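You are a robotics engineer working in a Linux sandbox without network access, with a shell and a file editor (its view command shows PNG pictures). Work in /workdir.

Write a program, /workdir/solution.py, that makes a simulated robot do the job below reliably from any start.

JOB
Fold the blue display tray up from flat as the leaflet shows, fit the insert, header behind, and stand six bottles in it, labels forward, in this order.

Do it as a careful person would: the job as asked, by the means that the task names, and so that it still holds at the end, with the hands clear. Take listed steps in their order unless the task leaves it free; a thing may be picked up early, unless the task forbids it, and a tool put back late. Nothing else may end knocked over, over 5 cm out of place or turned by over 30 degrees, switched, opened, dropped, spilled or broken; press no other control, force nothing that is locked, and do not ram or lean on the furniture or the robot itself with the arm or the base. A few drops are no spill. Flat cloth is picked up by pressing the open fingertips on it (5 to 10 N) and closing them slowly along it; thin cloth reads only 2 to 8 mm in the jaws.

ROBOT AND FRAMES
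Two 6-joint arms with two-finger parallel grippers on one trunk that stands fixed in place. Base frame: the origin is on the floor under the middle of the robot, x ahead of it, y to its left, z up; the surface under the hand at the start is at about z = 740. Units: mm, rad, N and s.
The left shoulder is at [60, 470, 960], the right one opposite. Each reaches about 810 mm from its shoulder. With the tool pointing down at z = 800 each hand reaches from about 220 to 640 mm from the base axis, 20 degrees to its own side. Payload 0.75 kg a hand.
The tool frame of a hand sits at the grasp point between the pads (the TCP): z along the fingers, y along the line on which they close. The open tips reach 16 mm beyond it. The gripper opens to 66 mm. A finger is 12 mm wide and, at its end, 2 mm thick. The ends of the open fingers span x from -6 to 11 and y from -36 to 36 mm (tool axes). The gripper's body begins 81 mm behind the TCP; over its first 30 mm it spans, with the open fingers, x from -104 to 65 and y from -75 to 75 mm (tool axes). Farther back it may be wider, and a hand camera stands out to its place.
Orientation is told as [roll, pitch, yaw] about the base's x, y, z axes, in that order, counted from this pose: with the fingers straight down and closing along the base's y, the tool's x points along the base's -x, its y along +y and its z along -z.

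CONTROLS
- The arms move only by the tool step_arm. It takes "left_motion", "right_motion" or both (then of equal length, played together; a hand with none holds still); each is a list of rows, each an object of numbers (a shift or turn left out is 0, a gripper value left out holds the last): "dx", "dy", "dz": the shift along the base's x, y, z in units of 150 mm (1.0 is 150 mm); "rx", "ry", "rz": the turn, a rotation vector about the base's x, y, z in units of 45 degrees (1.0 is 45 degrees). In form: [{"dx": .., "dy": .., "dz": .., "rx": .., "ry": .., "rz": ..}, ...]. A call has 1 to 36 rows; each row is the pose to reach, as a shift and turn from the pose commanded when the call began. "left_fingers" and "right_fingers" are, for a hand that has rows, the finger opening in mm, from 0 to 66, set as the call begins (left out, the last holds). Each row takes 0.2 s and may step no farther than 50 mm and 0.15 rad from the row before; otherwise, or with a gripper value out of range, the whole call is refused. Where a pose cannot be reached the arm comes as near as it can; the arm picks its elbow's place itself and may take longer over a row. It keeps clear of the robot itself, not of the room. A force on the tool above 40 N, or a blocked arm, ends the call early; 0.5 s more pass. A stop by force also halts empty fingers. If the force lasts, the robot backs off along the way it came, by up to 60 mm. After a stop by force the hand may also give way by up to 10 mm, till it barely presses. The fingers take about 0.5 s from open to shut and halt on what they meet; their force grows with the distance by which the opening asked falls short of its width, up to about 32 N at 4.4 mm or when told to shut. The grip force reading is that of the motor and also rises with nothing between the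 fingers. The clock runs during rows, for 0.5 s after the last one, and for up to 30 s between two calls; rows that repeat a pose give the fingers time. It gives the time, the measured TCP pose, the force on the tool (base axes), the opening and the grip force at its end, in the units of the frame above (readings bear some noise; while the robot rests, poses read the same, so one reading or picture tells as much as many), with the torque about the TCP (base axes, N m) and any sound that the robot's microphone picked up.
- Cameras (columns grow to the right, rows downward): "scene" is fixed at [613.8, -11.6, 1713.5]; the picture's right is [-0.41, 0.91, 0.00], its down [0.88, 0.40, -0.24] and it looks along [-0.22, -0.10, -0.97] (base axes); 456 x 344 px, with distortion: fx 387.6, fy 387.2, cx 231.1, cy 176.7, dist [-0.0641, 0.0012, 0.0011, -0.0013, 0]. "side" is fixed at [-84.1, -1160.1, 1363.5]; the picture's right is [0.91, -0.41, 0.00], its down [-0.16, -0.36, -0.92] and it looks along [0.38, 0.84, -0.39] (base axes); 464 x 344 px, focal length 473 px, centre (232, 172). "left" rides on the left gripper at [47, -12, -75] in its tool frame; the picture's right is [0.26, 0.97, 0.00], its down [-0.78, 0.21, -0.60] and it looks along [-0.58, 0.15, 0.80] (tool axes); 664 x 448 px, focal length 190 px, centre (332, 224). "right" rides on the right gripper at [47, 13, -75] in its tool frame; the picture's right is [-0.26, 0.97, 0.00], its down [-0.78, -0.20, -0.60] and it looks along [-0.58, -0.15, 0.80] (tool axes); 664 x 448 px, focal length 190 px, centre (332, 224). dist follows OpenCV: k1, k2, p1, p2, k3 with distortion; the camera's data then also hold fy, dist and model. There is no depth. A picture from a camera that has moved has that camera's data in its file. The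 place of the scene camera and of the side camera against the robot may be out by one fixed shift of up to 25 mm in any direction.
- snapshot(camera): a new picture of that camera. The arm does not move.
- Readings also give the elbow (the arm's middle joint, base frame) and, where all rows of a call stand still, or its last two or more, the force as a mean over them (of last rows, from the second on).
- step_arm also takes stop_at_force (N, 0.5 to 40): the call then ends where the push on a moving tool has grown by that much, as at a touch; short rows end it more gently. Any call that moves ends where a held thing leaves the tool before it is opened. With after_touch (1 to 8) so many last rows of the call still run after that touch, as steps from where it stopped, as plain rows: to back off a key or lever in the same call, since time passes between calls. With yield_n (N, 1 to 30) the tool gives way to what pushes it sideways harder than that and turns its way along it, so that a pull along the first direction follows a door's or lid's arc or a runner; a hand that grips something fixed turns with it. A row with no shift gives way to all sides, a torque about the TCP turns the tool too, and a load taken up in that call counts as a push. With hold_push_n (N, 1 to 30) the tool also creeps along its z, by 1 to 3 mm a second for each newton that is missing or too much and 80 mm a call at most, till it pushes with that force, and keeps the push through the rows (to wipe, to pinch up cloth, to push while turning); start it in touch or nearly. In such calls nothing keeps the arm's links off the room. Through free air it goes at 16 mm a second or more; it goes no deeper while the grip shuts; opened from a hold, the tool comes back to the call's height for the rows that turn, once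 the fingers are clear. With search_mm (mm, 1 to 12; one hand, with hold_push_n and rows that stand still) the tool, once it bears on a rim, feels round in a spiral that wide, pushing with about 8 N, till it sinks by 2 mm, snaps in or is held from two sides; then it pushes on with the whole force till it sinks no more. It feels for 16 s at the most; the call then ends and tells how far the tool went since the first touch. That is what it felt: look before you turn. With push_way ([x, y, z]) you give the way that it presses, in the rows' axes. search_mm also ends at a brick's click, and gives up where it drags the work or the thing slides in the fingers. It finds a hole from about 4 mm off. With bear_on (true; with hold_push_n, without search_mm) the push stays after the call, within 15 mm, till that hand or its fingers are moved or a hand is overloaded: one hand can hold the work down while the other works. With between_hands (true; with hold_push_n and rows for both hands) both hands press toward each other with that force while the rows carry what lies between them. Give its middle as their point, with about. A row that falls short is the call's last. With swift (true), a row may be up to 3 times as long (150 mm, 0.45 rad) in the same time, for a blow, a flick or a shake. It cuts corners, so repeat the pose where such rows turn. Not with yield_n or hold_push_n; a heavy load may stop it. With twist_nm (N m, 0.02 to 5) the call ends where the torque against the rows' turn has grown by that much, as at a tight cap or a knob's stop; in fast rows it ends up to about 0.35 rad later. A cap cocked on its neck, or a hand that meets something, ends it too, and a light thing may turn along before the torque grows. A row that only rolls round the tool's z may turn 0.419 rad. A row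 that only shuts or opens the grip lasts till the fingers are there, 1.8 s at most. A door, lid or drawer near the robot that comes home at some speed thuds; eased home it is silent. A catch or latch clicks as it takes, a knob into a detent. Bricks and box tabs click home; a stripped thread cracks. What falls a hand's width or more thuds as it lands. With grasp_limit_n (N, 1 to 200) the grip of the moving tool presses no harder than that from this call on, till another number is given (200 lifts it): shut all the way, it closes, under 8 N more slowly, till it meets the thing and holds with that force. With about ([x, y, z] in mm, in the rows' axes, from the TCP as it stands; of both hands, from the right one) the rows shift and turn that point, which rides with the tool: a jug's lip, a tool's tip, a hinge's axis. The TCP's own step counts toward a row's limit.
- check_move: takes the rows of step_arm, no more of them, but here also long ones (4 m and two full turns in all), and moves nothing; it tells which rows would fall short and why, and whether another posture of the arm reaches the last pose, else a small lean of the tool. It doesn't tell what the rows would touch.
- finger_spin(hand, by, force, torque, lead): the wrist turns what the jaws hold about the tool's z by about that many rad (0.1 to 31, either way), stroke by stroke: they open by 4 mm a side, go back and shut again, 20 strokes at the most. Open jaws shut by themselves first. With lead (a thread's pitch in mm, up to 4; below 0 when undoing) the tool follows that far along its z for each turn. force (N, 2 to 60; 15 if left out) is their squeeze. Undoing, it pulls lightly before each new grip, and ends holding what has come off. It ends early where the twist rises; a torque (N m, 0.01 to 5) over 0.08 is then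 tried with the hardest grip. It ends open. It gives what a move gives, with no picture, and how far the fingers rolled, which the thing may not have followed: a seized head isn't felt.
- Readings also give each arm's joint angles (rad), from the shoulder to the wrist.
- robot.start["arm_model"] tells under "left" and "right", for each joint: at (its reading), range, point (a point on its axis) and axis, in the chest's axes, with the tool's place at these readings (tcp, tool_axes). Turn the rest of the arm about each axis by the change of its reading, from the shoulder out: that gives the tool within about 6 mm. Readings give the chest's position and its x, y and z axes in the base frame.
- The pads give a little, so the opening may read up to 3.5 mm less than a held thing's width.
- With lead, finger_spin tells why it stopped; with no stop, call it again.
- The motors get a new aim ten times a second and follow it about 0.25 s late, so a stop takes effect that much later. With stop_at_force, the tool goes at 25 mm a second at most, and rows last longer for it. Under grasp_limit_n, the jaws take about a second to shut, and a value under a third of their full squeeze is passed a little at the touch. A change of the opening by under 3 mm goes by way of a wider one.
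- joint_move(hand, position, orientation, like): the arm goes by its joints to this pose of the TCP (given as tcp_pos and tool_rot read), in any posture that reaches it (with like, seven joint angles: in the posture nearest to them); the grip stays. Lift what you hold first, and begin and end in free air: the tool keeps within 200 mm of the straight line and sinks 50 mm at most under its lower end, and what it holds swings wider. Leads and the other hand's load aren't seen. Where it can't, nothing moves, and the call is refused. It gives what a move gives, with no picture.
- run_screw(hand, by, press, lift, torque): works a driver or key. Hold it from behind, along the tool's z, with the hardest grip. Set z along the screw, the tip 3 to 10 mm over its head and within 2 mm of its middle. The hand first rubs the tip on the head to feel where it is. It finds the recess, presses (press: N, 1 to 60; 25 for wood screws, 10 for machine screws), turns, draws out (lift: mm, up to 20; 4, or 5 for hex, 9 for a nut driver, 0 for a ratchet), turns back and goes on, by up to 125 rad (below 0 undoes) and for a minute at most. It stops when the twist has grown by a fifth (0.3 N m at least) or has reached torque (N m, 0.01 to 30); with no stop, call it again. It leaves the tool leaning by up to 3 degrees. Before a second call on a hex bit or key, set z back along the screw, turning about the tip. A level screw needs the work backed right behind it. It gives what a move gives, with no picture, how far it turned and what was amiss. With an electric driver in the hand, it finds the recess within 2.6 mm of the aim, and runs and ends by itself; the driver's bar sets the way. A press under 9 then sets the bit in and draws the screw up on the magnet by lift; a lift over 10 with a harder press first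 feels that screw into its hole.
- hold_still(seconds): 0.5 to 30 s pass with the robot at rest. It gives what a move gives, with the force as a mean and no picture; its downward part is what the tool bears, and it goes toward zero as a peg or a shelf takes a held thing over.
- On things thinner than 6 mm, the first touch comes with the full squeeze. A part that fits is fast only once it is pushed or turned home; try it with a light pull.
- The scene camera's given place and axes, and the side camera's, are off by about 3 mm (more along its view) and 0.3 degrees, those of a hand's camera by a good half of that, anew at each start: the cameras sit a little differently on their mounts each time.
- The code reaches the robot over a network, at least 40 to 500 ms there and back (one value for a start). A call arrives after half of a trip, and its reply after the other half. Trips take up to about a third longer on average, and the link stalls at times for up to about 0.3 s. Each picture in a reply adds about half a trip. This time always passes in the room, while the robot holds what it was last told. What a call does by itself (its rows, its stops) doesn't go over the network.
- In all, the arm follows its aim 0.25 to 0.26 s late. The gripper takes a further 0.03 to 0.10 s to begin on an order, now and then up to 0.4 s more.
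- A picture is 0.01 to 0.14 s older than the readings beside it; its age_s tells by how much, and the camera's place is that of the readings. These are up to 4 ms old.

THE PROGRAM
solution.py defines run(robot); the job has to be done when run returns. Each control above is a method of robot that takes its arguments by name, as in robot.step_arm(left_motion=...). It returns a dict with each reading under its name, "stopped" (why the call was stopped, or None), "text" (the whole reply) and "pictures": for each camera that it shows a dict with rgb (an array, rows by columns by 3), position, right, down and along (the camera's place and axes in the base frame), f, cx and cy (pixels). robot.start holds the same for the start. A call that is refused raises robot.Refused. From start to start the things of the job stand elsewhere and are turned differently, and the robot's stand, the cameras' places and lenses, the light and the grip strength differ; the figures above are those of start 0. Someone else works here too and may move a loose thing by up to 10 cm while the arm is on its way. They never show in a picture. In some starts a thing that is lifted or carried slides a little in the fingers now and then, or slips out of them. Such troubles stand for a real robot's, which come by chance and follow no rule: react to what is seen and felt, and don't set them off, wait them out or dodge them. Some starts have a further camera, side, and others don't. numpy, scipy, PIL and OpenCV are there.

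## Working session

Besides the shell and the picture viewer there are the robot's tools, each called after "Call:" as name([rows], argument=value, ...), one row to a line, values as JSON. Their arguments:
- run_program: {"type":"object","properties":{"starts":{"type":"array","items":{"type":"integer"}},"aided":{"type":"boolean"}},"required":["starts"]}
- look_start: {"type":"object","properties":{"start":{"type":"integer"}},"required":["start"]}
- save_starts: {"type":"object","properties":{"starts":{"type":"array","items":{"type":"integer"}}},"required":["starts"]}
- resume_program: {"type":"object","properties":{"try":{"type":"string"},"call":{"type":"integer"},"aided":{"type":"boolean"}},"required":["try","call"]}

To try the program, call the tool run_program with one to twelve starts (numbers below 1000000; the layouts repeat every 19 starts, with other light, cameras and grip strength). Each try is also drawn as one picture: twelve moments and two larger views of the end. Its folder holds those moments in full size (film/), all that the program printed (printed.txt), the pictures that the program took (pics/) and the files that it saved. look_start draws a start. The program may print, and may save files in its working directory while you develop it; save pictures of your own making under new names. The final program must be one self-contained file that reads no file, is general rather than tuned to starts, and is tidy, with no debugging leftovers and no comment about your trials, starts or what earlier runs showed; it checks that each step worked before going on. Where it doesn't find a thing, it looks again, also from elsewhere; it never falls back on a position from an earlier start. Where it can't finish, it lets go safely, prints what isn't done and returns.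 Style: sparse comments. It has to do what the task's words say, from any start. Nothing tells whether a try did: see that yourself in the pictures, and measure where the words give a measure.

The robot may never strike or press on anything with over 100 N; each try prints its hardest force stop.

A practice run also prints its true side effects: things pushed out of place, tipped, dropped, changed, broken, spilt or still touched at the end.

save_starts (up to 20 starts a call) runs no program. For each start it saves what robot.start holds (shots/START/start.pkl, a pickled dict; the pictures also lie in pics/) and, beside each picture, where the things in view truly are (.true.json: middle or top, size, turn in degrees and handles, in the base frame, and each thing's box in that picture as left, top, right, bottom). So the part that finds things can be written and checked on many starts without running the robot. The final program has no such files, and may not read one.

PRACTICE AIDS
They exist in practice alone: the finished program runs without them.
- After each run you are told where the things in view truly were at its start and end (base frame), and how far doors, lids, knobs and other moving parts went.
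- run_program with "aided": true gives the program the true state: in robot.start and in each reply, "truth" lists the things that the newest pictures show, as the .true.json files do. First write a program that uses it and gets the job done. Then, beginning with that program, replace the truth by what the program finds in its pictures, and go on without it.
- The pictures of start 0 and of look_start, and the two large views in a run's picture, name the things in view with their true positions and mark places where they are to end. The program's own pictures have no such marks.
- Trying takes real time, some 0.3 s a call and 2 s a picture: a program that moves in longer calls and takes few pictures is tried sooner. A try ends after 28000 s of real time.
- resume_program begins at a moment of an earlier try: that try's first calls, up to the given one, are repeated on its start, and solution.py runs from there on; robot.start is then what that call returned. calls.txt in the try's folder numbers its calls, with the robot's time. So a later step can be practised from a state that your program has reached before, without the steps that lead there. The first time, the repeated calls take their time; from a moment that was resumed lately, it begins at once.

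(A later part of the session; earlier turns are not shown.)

Call:
run_program(starts=[200,201,202,203,204,205,206,207,208,209])

```text
start 200: the program ran to its end; ended at 1113 s after 567 calls; force stops 0; side effects: none; picture: runs/057_start200/film.png
truly, at the start (base frame, mm): blue display tray middle [438.0, -109.0, 741.0], turned -111.0 degrees; white display insert middle [441.0, -447.0, 802.0], turned -150.0 degrees; syrup bottle middle [292.0, 138.0, 788.0], turned -22.0 degrees; syrup bottle middle [350.0, 244.0, 788.0], turned -131.0 degrees; syrup bottle middle [388.0, 167.0, 788.0], turned -113.0 degrees; syrup bottle middle [418.0, 264.0, 788.0], turned 3.0 degrees; syrup bottle middle [565.0, 117.0, 788.0], turned -139.0 degrees; syrup bottle middle [521.0, 235.0, 788.0], turned -43.0 degrees; blue display tray front wall middle [361.0, -80.0, 741.0], turned to -0.0 degrees (shut 90.0, open 0.0); blue display tray right front ear middle [322.0, -187.0, 741.0], turned to 0.0 degrees (shut 90.0, open 0.0); blue display tray right outer wall middle [397.0, -216.0, 741.0], turned to 0.0 degrees (shut 90.0, open 0.0); blue display tray left front ear middle [402.0, 26.0, 741.0], turned to -0.0 degrees (shut 90.0, open 0.0); blue display tray right wall top middle [388.0, -240.0, 741.0], turned to -0.0 degrees (shut 90.0, open 0.0); blue display tray left outer wall middle [478.0, -2.0, 741.0], turned to 0.0 degrees (shut 90.0, open 0.0); blue display tray right inner wall middle [379.0, -264.0, 741.0], turned to -0.0 degrees (shut 90.0, open 0.0); blue display tray back wall middle [515.0, -138.0, 741.0], turned to -0.0 degrees (shut 90.0, open 0.0)
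truly, at the end (base frame, mm): blue display tray middle [360.0, 38.0, 741.0], turned -89.0 degrees; white display insert middle [362.0, 38.0, 804.0], turned -89.0 degrees; syrup bottle middle [381.0, 92.0, 790.0], turned -89.0 degrees; syrup bottle middle [334.0, -17.0, 790.0], turned -89.0 degrees; syrup bottle middle [383.0, -17.0, 790.0], turned -89.0 degrees; syrup bottle middle [383.0, 38.0, 790.0], turned -88.0 degrees; syrup bottle middle [334.0, 92.0, 790.0], turned -87.0 degrees; syrup bottle middle [335.0, 37.0, 790.0], turned -89.0 degrees
truly, parts that move: blue display tray front wall turns from 90 (shut) to 0 (open) degrees: -0 at the start, -0 to 144.4 on the way, 88.1 at the end; blue display tray right front ear turns from 90 (shut) to 0 (open) degrees: 0 at the start, -7.2 to 145.2 on the way, 89.5 at the end; blue display tray right outer wall turns from 90 (shut) to 0 (open) degrees: 0 at the start, 0 to 90.6 on the way, 89.4 at the end; blue display tray left front ear turns from 90 (shut) to 0 (open) degrees: -0 at the start, -7 to 146.2 on the way, 89.5 at the end; blue display tray right wall top turns from 90 (shut) to 0 (open) degrees: -0 at the start, -0 to 104.4 on the way, 90.3 at the end; blue display tray left outer wall turns from 90 (shut) to 0 (open) degrees: 0 at the start, -0.5 to 90.6 on the way, 89.4 at the end; blue display tray right inner wall turns from 90 (shut) to 0 (open) degrees: -0 at the start, -0 to 108.2 on the way, 90 at the end; blue display tray back wall turns from 90 (shut) to 0 (open) degrees: -0 at the start, -0 to 145.6 on the way, 86.2 at the end
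Done.

start 201: the program ran to its end; ended at 1122 s after 575 calls; force stops 0; side effects: none; picture: runs/057_start201/film.png
truly, at the start (base frame, mm): blue display tray middle [449.0, -71.0, 741.0], turned 74.0 degrees; white display insert middle [485.0, -386.0, 802.0], turned -136.0 degrees; syrup bottle middle [332.0, 179.0, 788.0], turned 122.0 degrees; syrup bottle middle [329.0, 117.0, 788.0], turned -176.0 degrees; syrup bottle middle [395.0, 173.0, 788.0], turned -13.0 degrees; syrup bottle middle [465.0, 309.0, 788.0], turned -105.0 degrees; syrup bottle middle [565.0, 154.0, 788.0], turned 177.0 degrees; syrup bottle middle [544.0, 257.0, 788.0], turned 164.0 degrees; blue display tray back wall middle [370.0, -48.0, 741.0], turned to -0.0 degrees (shut 90.0, open 0.0); blue display tray left back ear middle [340.0, -158.0, 741.0], turned to 0.0 degrees (shut 90.0, open 0.0); blue display tray right back ear middle [403.0, 61.0, 741.0], turned to -0.0 degrees (shut 90.0, open 0.0); blue display tray left outer wall middle [417.0, -181.0, 741.0], turned to 0.0 degrees (shut 90.0, open 0.0); blue display tray left wall top middle [410.0, -206.0, 741.0], turned to -0.0 degrees (shut 90.0, open 0.0); blue display tray right inner wall middle [495.0, 88.0, 741.0], turned to -0.0 degrees (shut 90.0, open 0.0); blue display tray left inner wall middle [403.0, -230.0, 741.0], turned to -0.0 degrees (shut 90.0, open 0.0); blue display tray right outer wall middle [481.0, 39.0, 741.0], turned to 0.0 degrees (shut 90.0, open 0.0)
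truly, at the end (base frame, mm): blue display tray middle [347.0, 47.0, 741.0], turned 91.0 degrees; white display insert middle [348.0, 47.0, 804.0], turned -89.0 degrees; syrup bottle middle [321.0, -7.0, 790.0], turned -88.0 degrees; syrup bottle middle [320.0, 47.0, 790.0], turned -89.0 degrees; syrup bottle middle [367.0, -5.0, 790.0], turned -89.0 degrees; syrup bottle middle [366.0, 49.0, 790.0], turned -88.0 degrees; syrup bottle middle [319.0, 100.0, 790.0], turned -87.0 degrees; syrup bottle middle [366.0, 101.0, 790.0], turned -88.0 degrees
truly, parts that move: blue display tray back wall turns from 90 (shut) to 0 (open) degrees: -0 at the start, -0 to 144.5 on the way, 88.6 at the end; blue display tray left back ear turns from 90 (shut) to 0 (open) degrees: 0 at the start, -7.3 to 146.7 on the way, 89.5 at the end; blue display tray right back ear turns from 90 (shut) to 0 (open) degrees: -0 at the start, -7.3 to 145.1 on the way, 89.5 at the end; blue display tray left outer wall turns from 90 (shut) to 0 (open) degrees: 0 at the start, 0 to 90.6 on the way, 89.4 at the end; blue display tray left wall top turns from 90 (shut) to 0 (open) degrees: -0 at the start, -0 to 104.3 on the way, 88.7 at the end; blue display tray right inner wall turns from 90 (shut) to 0 (open) degrees: -0 at the start, -0.1 to 106.3 on the way, 90.8 at the end; blue display tray left inner wall turns from 90 (shut) to 0 (open) degrees: -0 at the start, -0 to 106.3 on the way, 91.7 at the end; blue display tray right outer wall turns from 90 (shut) to 0 (open) degrees: 0 at the start, -0.3 to 90.6 on the way, 89.4 at the end
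the insert: the insert is not where it was
Done.

start 202: the program ran to its end; ended at 1041 s after 546 calls; force stops 0; side effects: none; picture: runs/057_start202/film.png
truly, at the start (base frame, mm): blue display tray middle [460.0, -162.0, 741.0], turned -126.0 degrees; white display insert middle [427.0, -621.0, 802.0], turned 96.0 degrees; syrup bottle middle [319.0, -29.0, 788.0], turned -25.0 degrees; syrup bottle middle [340.0, 86.0, 788.0], turned -7.0 degrees; syrup bottle middle [452.0, 78.0, 788.0], turned -89.0 degrees; syrup bottle middle [485.0, 181.0, 788.0], turned 11.0 degrees; syrup bottle middle [535.0, 68.0, 788.0], turned -117.0 degrees; syrup bottle middle [409.0, 151.0, 788.0], turned 80.0 degrees; blue display tray right front ear middle [328.0, -207.0, 741.0], turned to 0.0 degrees (shut 90.0, open 0.0); blue display tray front wall middle [394.0, -114.0, 741.0], turned to -0.0 degrees (shut 90.0, open 0.0); blue display tray right outer wall middle [392.0, -255.0, 741.0], turned to 0.0 degrees (shut 90.0, open 0.0); blue display tray right wall top middle [377.0, -276.0, 741.0], turned to -0.0 degrees (shut 90.0, open 0.0); blue display tray right inner wall middle [362.0, -296.0, 741.0], turned to -0.0 degrees (shut 90.0, open 0.0); blue display tray left front ear middle [463.0, -23.0, 741.0], turned to -0.0 degrees (shut 90.0, open 0.0); blue display tray right back ear middle [458.0, -302.0, 741.0], turned to 0.0 degrees (shut 90.0, open 0.0); blue display tray back wall middle [526.0, -211.0, 741.0], turned to -0.0 degrees (shut 90.0, open 0.0)
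truly, at the end (base frame, mm): blue display tray middle [353.0, 38.0, 741.0], turned -90.0 degrees; white display insert middle [354.0, 38.0, 804.0], turned -90.0 degrees; syrup bottle middle [326.0, 92.0, 790.0], turned -92.0 degrees; syrup bottle middle [324.0, -16.0, 790.0], turned -88.0 degrees; syrup bottle middle [373.0, -16.0, 790.0], turned -89.0 degrees; syrup bottle middle [326.0, 38.0, 790.0], turned -88.0 degrees; syrup bottle middle [373.0, 92.0, 790.0], turned -90.0 degrees; syrup bottle middle [374.0, 39.0, 790.0], turned -87.0 degrees; grey closure tray middle [455.0, 890.0, 746.0], turned -90.0 degrees
truly, parts that move: blue display tray right front ear turns from 90 (shut) to 0 (open) degrees: 0 at the start, -6.9 to 147 on the way, 89.5 at the end; blue display tray front wall turns from 90 (shut) to 0 (open) degrees: -0 at the start, -0 to 144.2 on the way, 88.4 at the end; blue display tray right outer wall turns from 90 (shut) to 0 (open) degrees: 0 at the start, 0 to 90.6 on the way, 89.4 at the end; blue display tray right wall top turns from 90 (shut) to 0 (open) degrees: -0 at the start, -0 to 104.2 on the way, 88.6 at the end; blue display tray right inner wall turns from 90 (shut) to 0 (open) degrees: -0 at the start, -0 to 107.2 on the way, 91.8 at the end; blue display tray left front ear turns from 90 (shut) to 0 (open) degrees: -0 at the start, -6.8 to 145.6 on the way, 89.5 at the end; blue display tray right back ear turns from 90 (shut) to 0 (open) degrees: 0 at the start, -9.7 to 145.3 on the way, 89.5 at the end; blue display tray back wall turns from 90 (shut) to 0 (open) degrees: -0 at the start, -0 to 145.7 on the way, 86.1 at the end
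Done.

start 203: the program ran to its end; ended at 1473 s after 637 calls; force stops 1, the hardest at 40 N; side effects: none; picture: runs/057_start203/film.png
truly, at the start (base frame, mm): blue display tray middle [417.0, -132.0, 741.0], turned 124.0 degrees; white display insert middle [397.0, -450.0, 802.0], turned 60.0 degrees; syrup bottle middle [381.0, 111.0, 788.0], turned -40.0 degrees; syrup bottle middle [379.0, 272.0, 788.0], turned -171.0 degrees; syrup bottle middle [519.0, 83.0, 788.0], turned -57.0 degrees; syrup bottle middle [310.0, 175.0, 788.0], turned 131.0 degrees; syrup bottle middle [523.0, 191.0, 788.0], turned -95.0 degrees; syrup bottle middle [404.0, 191.0, 788.0], turned -156.0 degrees; blue display tray right back ear middle [287.0, -82.0, 741.0], turned to -0.0 degrees (shut 90.0, open 0.0); blue display tray back wall middle [349.0, -178.0, 741.0], turned to -0.0 degrees (shut 90.0, open 0.0); blue display tray right outer wall middle [354.0, -37.0, 741.0], turned to 0.0 degrees (shut 90.0, open 0.0); blue display tray right wall top middle [339.0, -15.0, 741.0], turned to -0.0 degrees (shut 90.0, open 0.0); blue display tray right inner wall middle [325.0, 6.0, 741.0], turned to -0.0 degrees (shut 90.0, open 0.0); blue display tray right front ear middle [421.0, 7.0, 741.0], turned to -0.0 degrees (shut 90.0, open 0.0); blue display tray front wall middle [486.0, -86.0, 741.0], turned to -0.0 degrees (shut 90.0, open 0.0); blue display tray left back ear middle [414.0, -271.0, 741.0], turned to 0.0 degrees (shut 90.0, open 0.0)
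truly, at the end (base frame, mm): blue display tray middle [354.0, 34.0, 741.0], turned 90.0 degrees; white display insert middle [356.0, 35.0, 804.0], turned -90.0 degrees; syrup bottle middle [376.0, 89.0, 790.0], turned -89.0 degrees; syrup bottle middle [375.0, -18.0, 790.0], turned -87.0 degrees; syrup bottle middle [328.0, 89.0, 790.0], turned -87.0 degrees; syrup bottle middle [327.0, -18.0, 790.0], turned -89.0 degrees; syrup bottle middle [328.0, 34.0, 790.0], turned -90.0 degrees; syrup bottle middle [375.0, 34.0, 790.0], turned -88.0 degrees
truly, parts that move: blue display tray right back ear turns from 90 (shut) to 0 (open) degrees: -0 at the start, -6.4 to 144.6 on the way, 89.5 at the end; blue display tray back wall turns from 90 (shut) to 0 (open) degrees: -0 at the start, -0 to 143.6 on the way, 88.2 at the end; blue display tray right outer wall turns from 90 (shut) to 0 (open) degrees: 0 at the start, -0.3 to 90.6 on the way, 89.4 at the end; blue display tray right wall top turns from 90 (shut) to 0 (open) degrees: -0 at the start, -0.1 to 103.6 on the way, 87.7 at the end; blue display tray right inner wall turns from 90 (shut) to 0 (open) degrees: -0 at the start, -0.1 to 107.3 on the way, 91.8 at the end; blue display tray right front ear turns from 90 (shut) to 0 (open) degrees: -0 at the start, -9.9 to 145.2 on the way, 89.5 at the end; blue display tray front wall turns from 90 (shut) to 0 (open) degrees: -0 at the start, -0 to 145.9 on the way, 86.2 at the end; blue display tray left back ear turns from 90 (shut) to 0 (open) degrees: 0 at the start, -6.4 to 145.6 on the way, 89.5 at the end
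the back wall: stopped in row 3 (right hand): the force on the tool passed its limit at 40 N (the readings are from after the stop); the commanded pose is now the measured one
Done.

start 204: the program ran to its end; ended at 1114 s after 551 calls; force stops 0; side effects: none; picture: runs/057_start204/film.png
truly, at the start (base frame, mm): blue display tray middle [439.0, -57.0, 741.0], turned -115.0 degrees; white display insert middle [540.0, -396.0, 802.0], turned 130.0 degrees; syrup bottle middle [290.0, 155.0, 788.0], turned -66.0 degrees; syrup bottle middle [350.0, 264.0, 788.0], turned 179.0 degrees; syrup bottle middle [352.0, 103.0, 788.0], turned -77.0 degrees; syrup bottle middle [412.0, 233.0, 788.0], turned 1.0 degrees; syrup bottle middle [597.0, 102.0, 788.0], turned -80.0 degrees; syrup bottle middle [634.0, 231.0, 788.0], turned 172.0 degrees; blue display tray right front ear middle [318.0, -126.0, 741.0], turned to 0.0 degrees (shut 90.0, open 0.0); blue display tray right outer wall middle [391.0, -160.0, 741.0], turned to 0.0 degrees (shut 90.0, open 0.0); blue display tray front wall middle [364.0, -22.0, 741.0], turned to -0.0 degrees (shut 90.0, open 0.0); blue display tray left front ear middle [414.0, 81.0, 741.0], turned to -0.0 degrees (shut 90.0, open 0.0); blue display tray right wall top middle [380.0, -184.0, 741.0], turned to -0.0 degrees (shut 90.0, open 0.0); blue display tray right inner wall middle [369.0, -207.0, 741.0], turned to -0.0 degrees (shut 90.0, open 0.0); blue display tray left inner wall middle [509.0, 94.0, 741.0], turned to -0.0 degrees (shut 90.0, open 0.0); blue display tray left wall top middle [498.0, 71.0, 741.0], turned to -0.0 degrees (shut 90.0, open 0.0)
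truly, at the end (base frame, mm): blue display tray middle [354.0, 42.0, 741.0], turned -90.0 degrees; white display insert middle [354.0, 41.0, 804.0], turned -89.0 degrees; syrup bottle middle [326.0, -14.0, 790.0], turned -90.0 degrees; syrup bottle middle [375.0, -13.0, 790.0], turned -90.0 degrees; syrup bottle middle [325.0, 40.0, 790.0], turned -90.0 degrees; syrup bottle middle [374.0, 42.0, 790.0], turned -89.0 degrees; syrup bottle middle [372.0, 96.0, 790.0], turned -86.0 degrees; syrup bottle middle [324.0, 95.0, 790.0], turned -87.0 degrees
truly, parts that move: blue display tray right front ear turns from 90 (shut) to 0 (open) degrees: 0 at the start, -6.9 to 145.9 on the way, 89.5 at the end; blue display tray right outer wall turns from 90 (shut) to 0 (open) degrees: 0 at the start, 0 to 90.6 on the way, 89.4 at the end; blue display tray front wall turns from 90 (shut) to 0 (open) degrees: -0 at the start, -0 to 144.3 on the way, 88.2 at the end; blue display tray left front ear turns from 90 (shut) to 0 (open) degrees: -0 at the start, -6.8 to 144.7 on the way, 89.5 at the end; blue display tray right wall top turns from 90 (shut) to 0 (open) degrees: -0 at the start, -0 to 104.5 on the way, 89.6 at the end; blue display tray right inner wall turns from 90 (shut) to 0 (open) degrees: -0 at the start, -0 to 107.9 on the way, 90.8 at the end; blue display tray left inner wall turns from 90 (shut) to 0 (open) degrees: -0 at the start, -0 to 110.3 on the way, 91.7 at the end; blue display tray left wall top turns from 90 (shut) to 0 (open) degrees: -0 at the start, -0.1 to 104 on the way, 88.1 at the end
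Done.

start 205: the program ran to its end; ended at 998 s after 532 calls; force stops 0; side effects: none; picture: runs/057_start205/film.png
truly, at the start (base frame, mm): blue display tray middle [452.0, -167.0, 741.0], turned -81.0 degrees; white display insert middle [442.0, -568.0, 802.0], turned -62.0 degrees; syrup bottle middle [297.0, -21.0, 788.0], turned -52.0 degrees; syrup bottle middle [320.0, 59.0, 788.0], turned -122.0 degrees; syrup bottle middle [443.0, 51.0, 788.0], turned -88.0 degrees; syrup bottle middle [456.0, 192.0, 788.0], turned 18.0 degrees; syrup bottle middle [408.0, 118.0, 788.0], turned -137.0 degrees; syrup bottle middle [620.0, 109.0, 788.0], turned -168.0 degrees; blue display tray front wall middle [371.0, -180.0, 741.0], turned to -0.0 degrees (shut 90.0, open 0.0); blue display tray left inner wall middle [424.0, -4.0, 741.0], turned to -0.0 degrees (shut 90.0, open 0.0); blue display tray right front ear middle [391.0, -293.0, 741.0], turned to 0.0 degrees (shut 90.0, open 0.0); blue display tray left wall top middle [429.0, -29.0, 741.0], turned to -0.0 degrees (shut 90.0, open 0.0); blue display tray left front ear middle [354.0, -68.0, 741.0], turned to -0.0 degrees (shut 90.0, open 0.0); blue display tray right outer wall middle [470.0, -280.0, 741.0], turned to 0.0 degrees (shut 90.0, open 0.0); blue display tray left outer wall middle [433.0, -54.0, 741.0], turned to 0.0 degrees (shut 90.0, open 0.0); blue display tray right wall top middle [474.0, -306.0, 741.0], turned to -0.0 degrees (shut 90.0, open 0.0)
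truly, at the end (base frame, mm): blue display tray middle [351.0, 34.0, 741.0], turned -91.0 degrees; white display insert middle [353.0, 33.0, 804.0], turned -90.0 degrees; syrup bottle middle [371.0, 87.0, 790.0], turned -90.0 degrees; syrup bottle middle [324.0, -20.0, 790.0], turned -92.0 degrees; syrup bottle middle [322.0, 33.0, 790.0], turned -91.0 degrees; syrup bottle middle [373.0, 33.0, 790.0], turned -91.0 degrees; syrup bottle middle [371.0, -21.0, 790.0], turned -91.0 degrees; syrup bottle middle [324.0, 86.0, 790.0], turned -92.0 degrees
truly, parts that move: blue display tray front wall turns from 90 (shut) to 0 (open) degrees: -0 at the start, -0 to 143.9 on the way, 87.6 at the end; blue display tray left inner wall turns from 90 (shut) to 0 (open) degrees: -0 at the start, -0 to 108.4 on the way, 89.9 at the end; blue display tray right front ear turns from 90 (shut) to 0 (open) degrees: 0 at the start, -6.4 to 145.1 on the way, 89.5 at the end; blue display tray left wall top turns from 90 (shut) to 0 (open) degrees: -0 at the start, -0 to 103.7 on the way, 89.9 at the end; blue display tray left front ear turns from 90 (shut) to 0 (open) degrees: -0 at the start, -6.4 to 143.6 on the way, 89.5 at the end; blue display tray right outer wall turns from 90 (shut) to 0 (open) degrees: 0 at the start, 0 to 90.6 on the way, 89.4 at the end; blue display tray left outer wall turns from 90 (shut) to 0 (open) degrees: 0 at the start, 0 to 90.6 on the way, 89.4 at the end; blue display tray right wall top turns from 90 (shut) to 0 (open) degrees: -0 at the start, -0.1 to 103.7 on the way, 90.4 at the end
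Done.

start 206: the program ran to its end; ended at 1068 s after 574 calls; force stops 0; side effects: none; picture: runs/057_start206/film.png
truly, at the start (base frame, mm): blue display tray middle [386.0, -89.0, 741.0], turned -63.0 degrees; white display insert middle [519.0, -393.0, 802.0], turned 1.0 degrees; syrup bottle middle [334.0, 193.0, 788.0], turned -135.0 degrees; syrup bottle middle [281.0, 299.0, 788.0], turned 177.0 degrees; syrup bottle middle [402.0, 213.0, 788.0], turned -86.0 degrees; syrup bottle middle [401.0, 314.0, 788.0], turned 137.0 degrees; syrup bottle middle [514.0, 203.0, 788.0], turned -143.0 degrees; syrup bottle middle [507.0, 274.0, 788.0], turned -151.0 degrees; blue display tray left outer wall middle [334.0, 13.0, 741.0], turned to 0.0 degrees (shut 90.0, open 0.0); blue display tray front wall middle [312.0, -126.0, 741.0], turned to -0.0 degrees (shut 90.0, open 0.0); blue display tray left front ear middle [263.0, -24.0, 741.0], turned to -0.0 degrees (shut 90.0, open 0.0); blue display tray left wall top middle [323.0, 36.0, 741.0], turned to -0.0 degrees (shut 90.0, open 0.0); blue display tray back wall middle [459.0, -53.0, 741.0], turned to -0.0 degrees (shut 90.0, open 0.0); blue display tray left inner wall middle [311.0, 59.0, 741.0], turned to -0.0 degrees (shut 90.0, open 0.0); blue display tray left back ear middle [407.0, 48.0, 741.0], turned to 0.0 degrees (shut 90.0, open 0.0); blue display tray right outer wall middle [437.0, -192.0, 741.0], turned to 0.0 degrees (shut 90.0, open 0.0)
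truly, at the end (base frame, mm): blue display tray middle [348.0, 42.0, 741.0], turned -90.0 degrees; white display insert middle [350.0, 41.0, 804.0], turned -90.0 degrees; syrup bottle middle [322.0, 40.0, 790.0], turned -89.0 degrees; syrup bottle middle [369.0, -12.0, 790.0], turned -90.0 degrees; syrup bottle middle [370.0, 96.0, 790.0], turned -85.0 degrees; syrup bottle middle [322.0, -13.0, 790.0], turned -89.0 degrees; syrup bottle middle [321.0, 95.0, 790.0], turned -88.0 degrees; syrup bottle middle [369.0, 41.0, 790.0], turned -89.0 degrees
truly, parts that move: blue display tray left outer wall turns from 90 (shut) to 0 (open) degrees: 0 at the start, 0 to 90.6 on the way, 89.4 at the end; blue display tray front wall turns from 90 (shut) to 0 (open) degrees: -0 at the start, -0 to 144.9 on the way, 88.1 at the end; blue display tray left front ear turns from 90 (shut) to 0 (open) degrees: -0 at the start, -7.9 to 143.6 on the way, 89.5 at the end; blue display tray left wall top turns from 90 (shut) to 0 (open) degrees: -0 at the start, -0 to 104.3 on the way, 88.6 at the end; blue display tray back wall turns from 90 (shut) to 0 (open) degrees: -0 at the start, -0 to 146 on the way, 86.2 at the end; blue display tray left inner wall turns from 90 (shut) to 0 (open) degrees: -0 at the start, -0 to 105.8 on the way, 91.2 at the end; blue display tray left back ear turns from 90 (shut) to 0 (open) degrees: 0 at the start, -10.2 to 145.8 on the way, 89.5 at the end; blue display tray right outer wall turns from 90 (shut) to 0 (open) degrees: 0 at the start, 0 to 90.6 on the way, 89.4 at the end
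bottle 4: a bottle does not go into its hole
Done.

start 207: the program ran to its end; ended at 1135 s after 587 calls; force stops 0; side effects: none; picture: runs/057_start207/film.png
truly, at the start (base frame, mm): blue display tray middle [403.0, -126.0, 741.0], turned 127.0 degrees; white display insert middle [407.0, -449.0, 802.0], turned 14.0 degrees; syrup bottle middle [503.0, 106.0, 788.0], turned -24.0 degrees; syrup bottle middle [302.0, 221.0, 788.0], turned 63.0 degrees; syrup bottle middle [396.0, 151.0, 788.0], turned -152.0 degrees; syrup bottle middle [373.0, 231.0, 788.0], turned -30.0 degrees; syrup bottle middle [591.0, 172.0, 788.0], turned -86.0 degrees; syrup bottle middle [514.0, 172.0, 788.0], turned -166.0 degrees; blue display tray right back ear middle [270.0, -83.0, 741.0], turned to -0.0 degrees (shut 90.0, open 0.0); blue display tray right outer wall middle [334.0, -34.0, 741.0], turned to 0.0 degrees (shut 90.0, open 0.0); blue display tray right wall top middle [319.0, -13.0, 741.0], turned to -0.0 degrees (shut 90.0, open 0.0); blue display tray right inner wall middle [304.0, 7.0, 741.0], turned to -0.0 degrees (shut 90.0, open 0.0); blue display tray back wall middle [337.0, -175.0, 741.0], turned to -0.0 degrees (shut 90.0, open 0.0); blue display tray right front ear middle [399.0, 14.0, 741.0], turned to -0.0 degrees (shut 90.0, open 0.0); blue display tray front wall middle [469.0, -76.0, 741.0], turned to -0.0 degrees (shut 90.0, open 0.0); blue display tray left back ear middle [407.0, -265.0, 741.0], turned to 0.0 degrees (shut 90.0, open 0.0)
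truly, at the end (base frame, mm): blue display tray middle [354.0, 39.0, 741.0], turned 90.0 degrees; white display insert middle [356.0, 40.0, 804.0], turned -90.0 degrees; syrup bottle middle [374.0, 95.0, 790.0], turned -87.0 degrees; syrup bottle middle [326.0, -13.0, 790.0], turned -88.0 degrees; syrup bottle middle [375.0, 39.0, 790.0], turned -91.0 degrees; syrup bottle middle [375.0, -13.0, 790.0], turned -90.0 degrees; syrup bottle middle [326.0, 93.0, 790.0], turned -89.0 degrees; syrup bottle middle [327.0, 39.0, 790.0], turned -89.0 degrees
truly, parts that move: blue display tray right back ear turns from 90 (shut) to 0 (open) degrees: -0 at the start, -6.9 to 145.6 on the way, 89.5 at the end; blue display tray right outer wall turns from 90 (shut) to 0 (open) degrees: 0 at the start, 0 to 90.6 on the way, 89.4 at the end; blue display tray right wall top turns from 90 (shut) to 0 (open) degrees: -0 at the start, -0 to 103.7 on the way, 88.2 at the end; blue display tray right inner wall turns from 90 (shut) to 0 (open) degrees: -0 at the start, -0 to 107.1 on the way, 91.6 at the end; blue display tray back wall turns from 90 (shut) to 0 (open) degrees: -0 at the start, -0 to 144.2 on the way, 88.4 at the end; blue display tray right front ear turns from 90 (shut) to 0 (open) degrees: -0 at the start, -7.2 to 146.5 on the way, 89.5 at the end; blue display tray front wall turns from 90 (shut) to 0 (open) degrees: -0 at the start, -0 to 144.5 on the way, 86.1 at the end; blue display tray left back ear turns from 90 (shut) to 0 (open) degrees: 0 at the start, -6.9 to 146.1 on the way, 89.5 at the end
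Done.

start 208: the program ran to its end; ended at 1262 s after 690 calls; force stops 1, the hardest at 40 N; side effects: none; picture: runs/057_start208/film.png
truly, at the start (base frame, mm): blue display tray middle [463.0, -83.0, 741.0], turned -119.0 degrees; white display insert middle [674.0, -340.0, 802.0], turned 25.0 degrees; syrup bottle middle [390.0, 133.0, 788.0], turned -84.0 degrees; syrup bottle middle [336.0, 218.0, 788.0], turned 42.0 degrees; syrup bottle middle [464.0, 224.0, 788.0], turned -104.0 degrees; syrup bottle middle [467.0, 339.0, 788.0], turned -17.0 degrees; syrup bottle middle [569.0, 216.0, 788.0], turned -150.0 degrees; syrup bottle middle [593.0, 327.0, 788.0], turned 50.0 degrees; blue display tray right front ear middle [337.0, -143.0, 741.0], turned to -0.0 degrees (shut 90.0, open 0.0); blue display tray front wall middle [391.0, -43.0, 741.0], turned to -0.0 degrees (shut 90.0, open 0.0); blue display tray left front ear middle [448.0, 55.0, 741.0], turned to -0.0 degrees (shut 90.0, open 0.0); blue display tray right outer wall middle [407.0, -183.0, 741.0], turned to 0.0 degrees (shut 90.0, open 0.0); blue display tray right wall top middle [395.0, -206.0, 741.0], turned to -0.0 degrees (shut 90.0, open 0.0); blue display tray right inner wall middle [382.0, -228.0, 741.0], turned to -0.0 degrees (shut 90.0, open 0.0); blue display tray left inner wall middle [544.0, 62.0, 741.0], turned to -0.0 degrees (shut 90.0, open 0.0); blue display tray left wall top middle [531.0, 39.0, 741.0], turned to -0.0 degrees (shut 90.0, open 0.0)
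truly, at the end (base frame, mm): blue display tray middle [356.0, 45.0, 741.0], turned -89.0 degrees; white display insert middle [357.0, 44.0, 804.0], turned -89.0 degrees; syrup bottle middle [328.0, 43.0, 790.0], turned -87.0 degrees; syrup bottle middle [375.0, -9.0, 790.0], turned -87.0 degrees; syrup bottle middle [328.0, -11.0, 790.0], turned -87.0 degrees; syrup bottle middle [375.0, 44.0, 790.0], turned -86.0 degrees; syrup bottle middle [327.0, 98.0, 790.0], turned -88.0 degrees; syrup bottle middle [376.0, 98.0, 790.0], turned -90.0 degrees
truly, parts that move: blue display tray right front ear turns from 90 (shut) to 0 (open) degrees: -0 at the start, -6.9 to 145.8 on the way, 89.5 at the end; blue display tray front wall turns from 90 (shut) to 0 (open) degrees: -0 at the start, -0 to 144.2 on the way, 88.8 at the end; blue display tray left front ear turns from 90 (shut) to 0 (open) degrees: -0 at the start, -6.9 to 145.4 on the way, 89.5 at the end; blue display tray right outer wall turns from 90 (shut) to 0 (open) degrees: 0 at the start, 0 to 90.6 on the way, 89.4 at the end; blue display tray right wall top turns from 90 (shut) to 0 (open) degrees: -0 at the start, -0.1 to 104.2 on the way, 88.4 at the end; blue display tray right inner wall turns from 90 (shut) to 0 (open) degrees: -0 at the start, -0 to 104.7 on the way, 92 at the end; blue display tray left inner wall turns from 90 (shut) to 0 (open) degrees: -0 at the start, -0 to 106.9 on the way, 91.8 at the end; blue display tray left wall top turns from 90 (shut) to 0 (open) degrees: -0 at the start, -0.1 to 104.4 on the way, 88 at the end
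the front wall: stopped in row 2 (left hand): the force on the tool passed its limit at 40 N (the readings are from after the stop); the commanded pose is now the measured one
bottle 3: a bottle does not go into its hole
Done.

start 209: the program ran to its end; ended at 912 s after 508 calls; force stops 0; side effects: none; picture: runs/057_start209/film.png
truly, at the start (base frame, mm): blue display tray middle [449.0, -164.0, 741.0], turned -97.0 degrees; white display insert middle [513.0, -486.0, 802.0], turned -10.0 degrees; syrup bottle middle [333.0, 90.0, 788.0], turned -47.0 degrees; syrup bottle middle [307.0, 179.0, 788.0], turned -117.0 degrees; syrup bottle middle [365.0, 22.0, 788.0], turned -98.0 degrees; syrup bottle middle [389.0, 241.0, 788.0], turned -47.0 degrees; syrup bottle middle [461.0, 117.0, 788.0], turned -118.0 degrees; syrup bottle middle [585.0, 130.0, 788.0], turned -80.0 degrees; blue display tray front wall middle [367.0, -154.0, 741.0], turned to -0.0 degrees (shut 90.0, open 0.0); blue display tray right front ear middle [355.0, -267.0, 741.0], turned to -0.0 degrees (shut 90.0, open 0.0); blue display tray right outer wall middle [435.0, -278.0, 741.0], turned to 0.0 degrees (shut 90.0, open 0.0); blue display tray left front ear middle [383.0, -41.0, 741.0], turned to -0.0 degrees (shut 90.0, open 0.0); blue display tray right wall top middle [431.0, -303.0, 741.0], turned to -0.0 degrees (shut 90.0, open 0.0); blue display tray right inner wall middle [428.0, -329.0, 741.0], turned to -0.0 degrees (shut 90.0, open 0.0); blue display tray left inner wall middle [469.0, 0.0, 741.0], turned to -0.0 degrees (shut 90.0, open 0.0); blue display tray left outer wall middle [463.0, -51.0, 741.0], turned to 0.0 degrees (shut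 90.0, open 0.0)
truly, at the end (base frame, mm): blue display tray middle [355.0, 40.0, 741.0], turned -90.0 degrees; white display insert middle [356.0, 40.0, 804.0], turned -90.0 degrees; syrup bottle middle [328.0, 40.0, 790.0], turned -90.0 degrees; syrup bottle middle [326.0, -14.0, 790.0], turned -89.0 degrees; syrup bottle middle [327.0, 95.0, 790.0], turned -88.0 degrees; syrup bottle middle [374.0, -13.0, 790.0], turned -89.0 degrees; syrup bottle middle [374.0, 40.0, 790.0], turned -89.0 degrees; syrup bottle middle [373.0, 94.0, 790.0], turned -89.0 degrees
truly, parts that move: blue display tray front wall turns from 90 (shut) to 0 (open) degrees: -0 at the start, -0 to 144 on the way, 89.1 at the end; blue display tray right front ear turns from 90 (shut) to 0 (open) degrees: -0 at the start, -6.5 to 145.4 on the way, 89.5 at the end; blue display tray right outer wall turns from 90 (shut) to 0 (open) degrees: 0 at the start, 0 to 90.6 on the way, 89.4 at the end; blue display tray left front ear turns from 90 (shut) to 0 (open) degrees: -0 at the start, -6.5 to 143.5 on the way, 89.5 at the end; blue display tray right wall top turns from 90 (shut) to 0 (open) degrees: -0 at the start, -0 to 104.3 on the way, 88.3 at the end; blue display tray right inner wall turns from 90 (shut) to 0 (open) degrees: -0 at the start, -0 to 109.7 on the way, 92.1 at the end; blue display tray left inner wall turns from 90 (shut) to 0 (open) degrees: -0 at the start, -0 to 107.4 on the way, 91.6 at the end; blue display tray left outer wall turns from 90 (shut) to 0 (open) degrees: 0 at the start, 0 to 90.6 on the way, 89.4 at the end
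Done.
```

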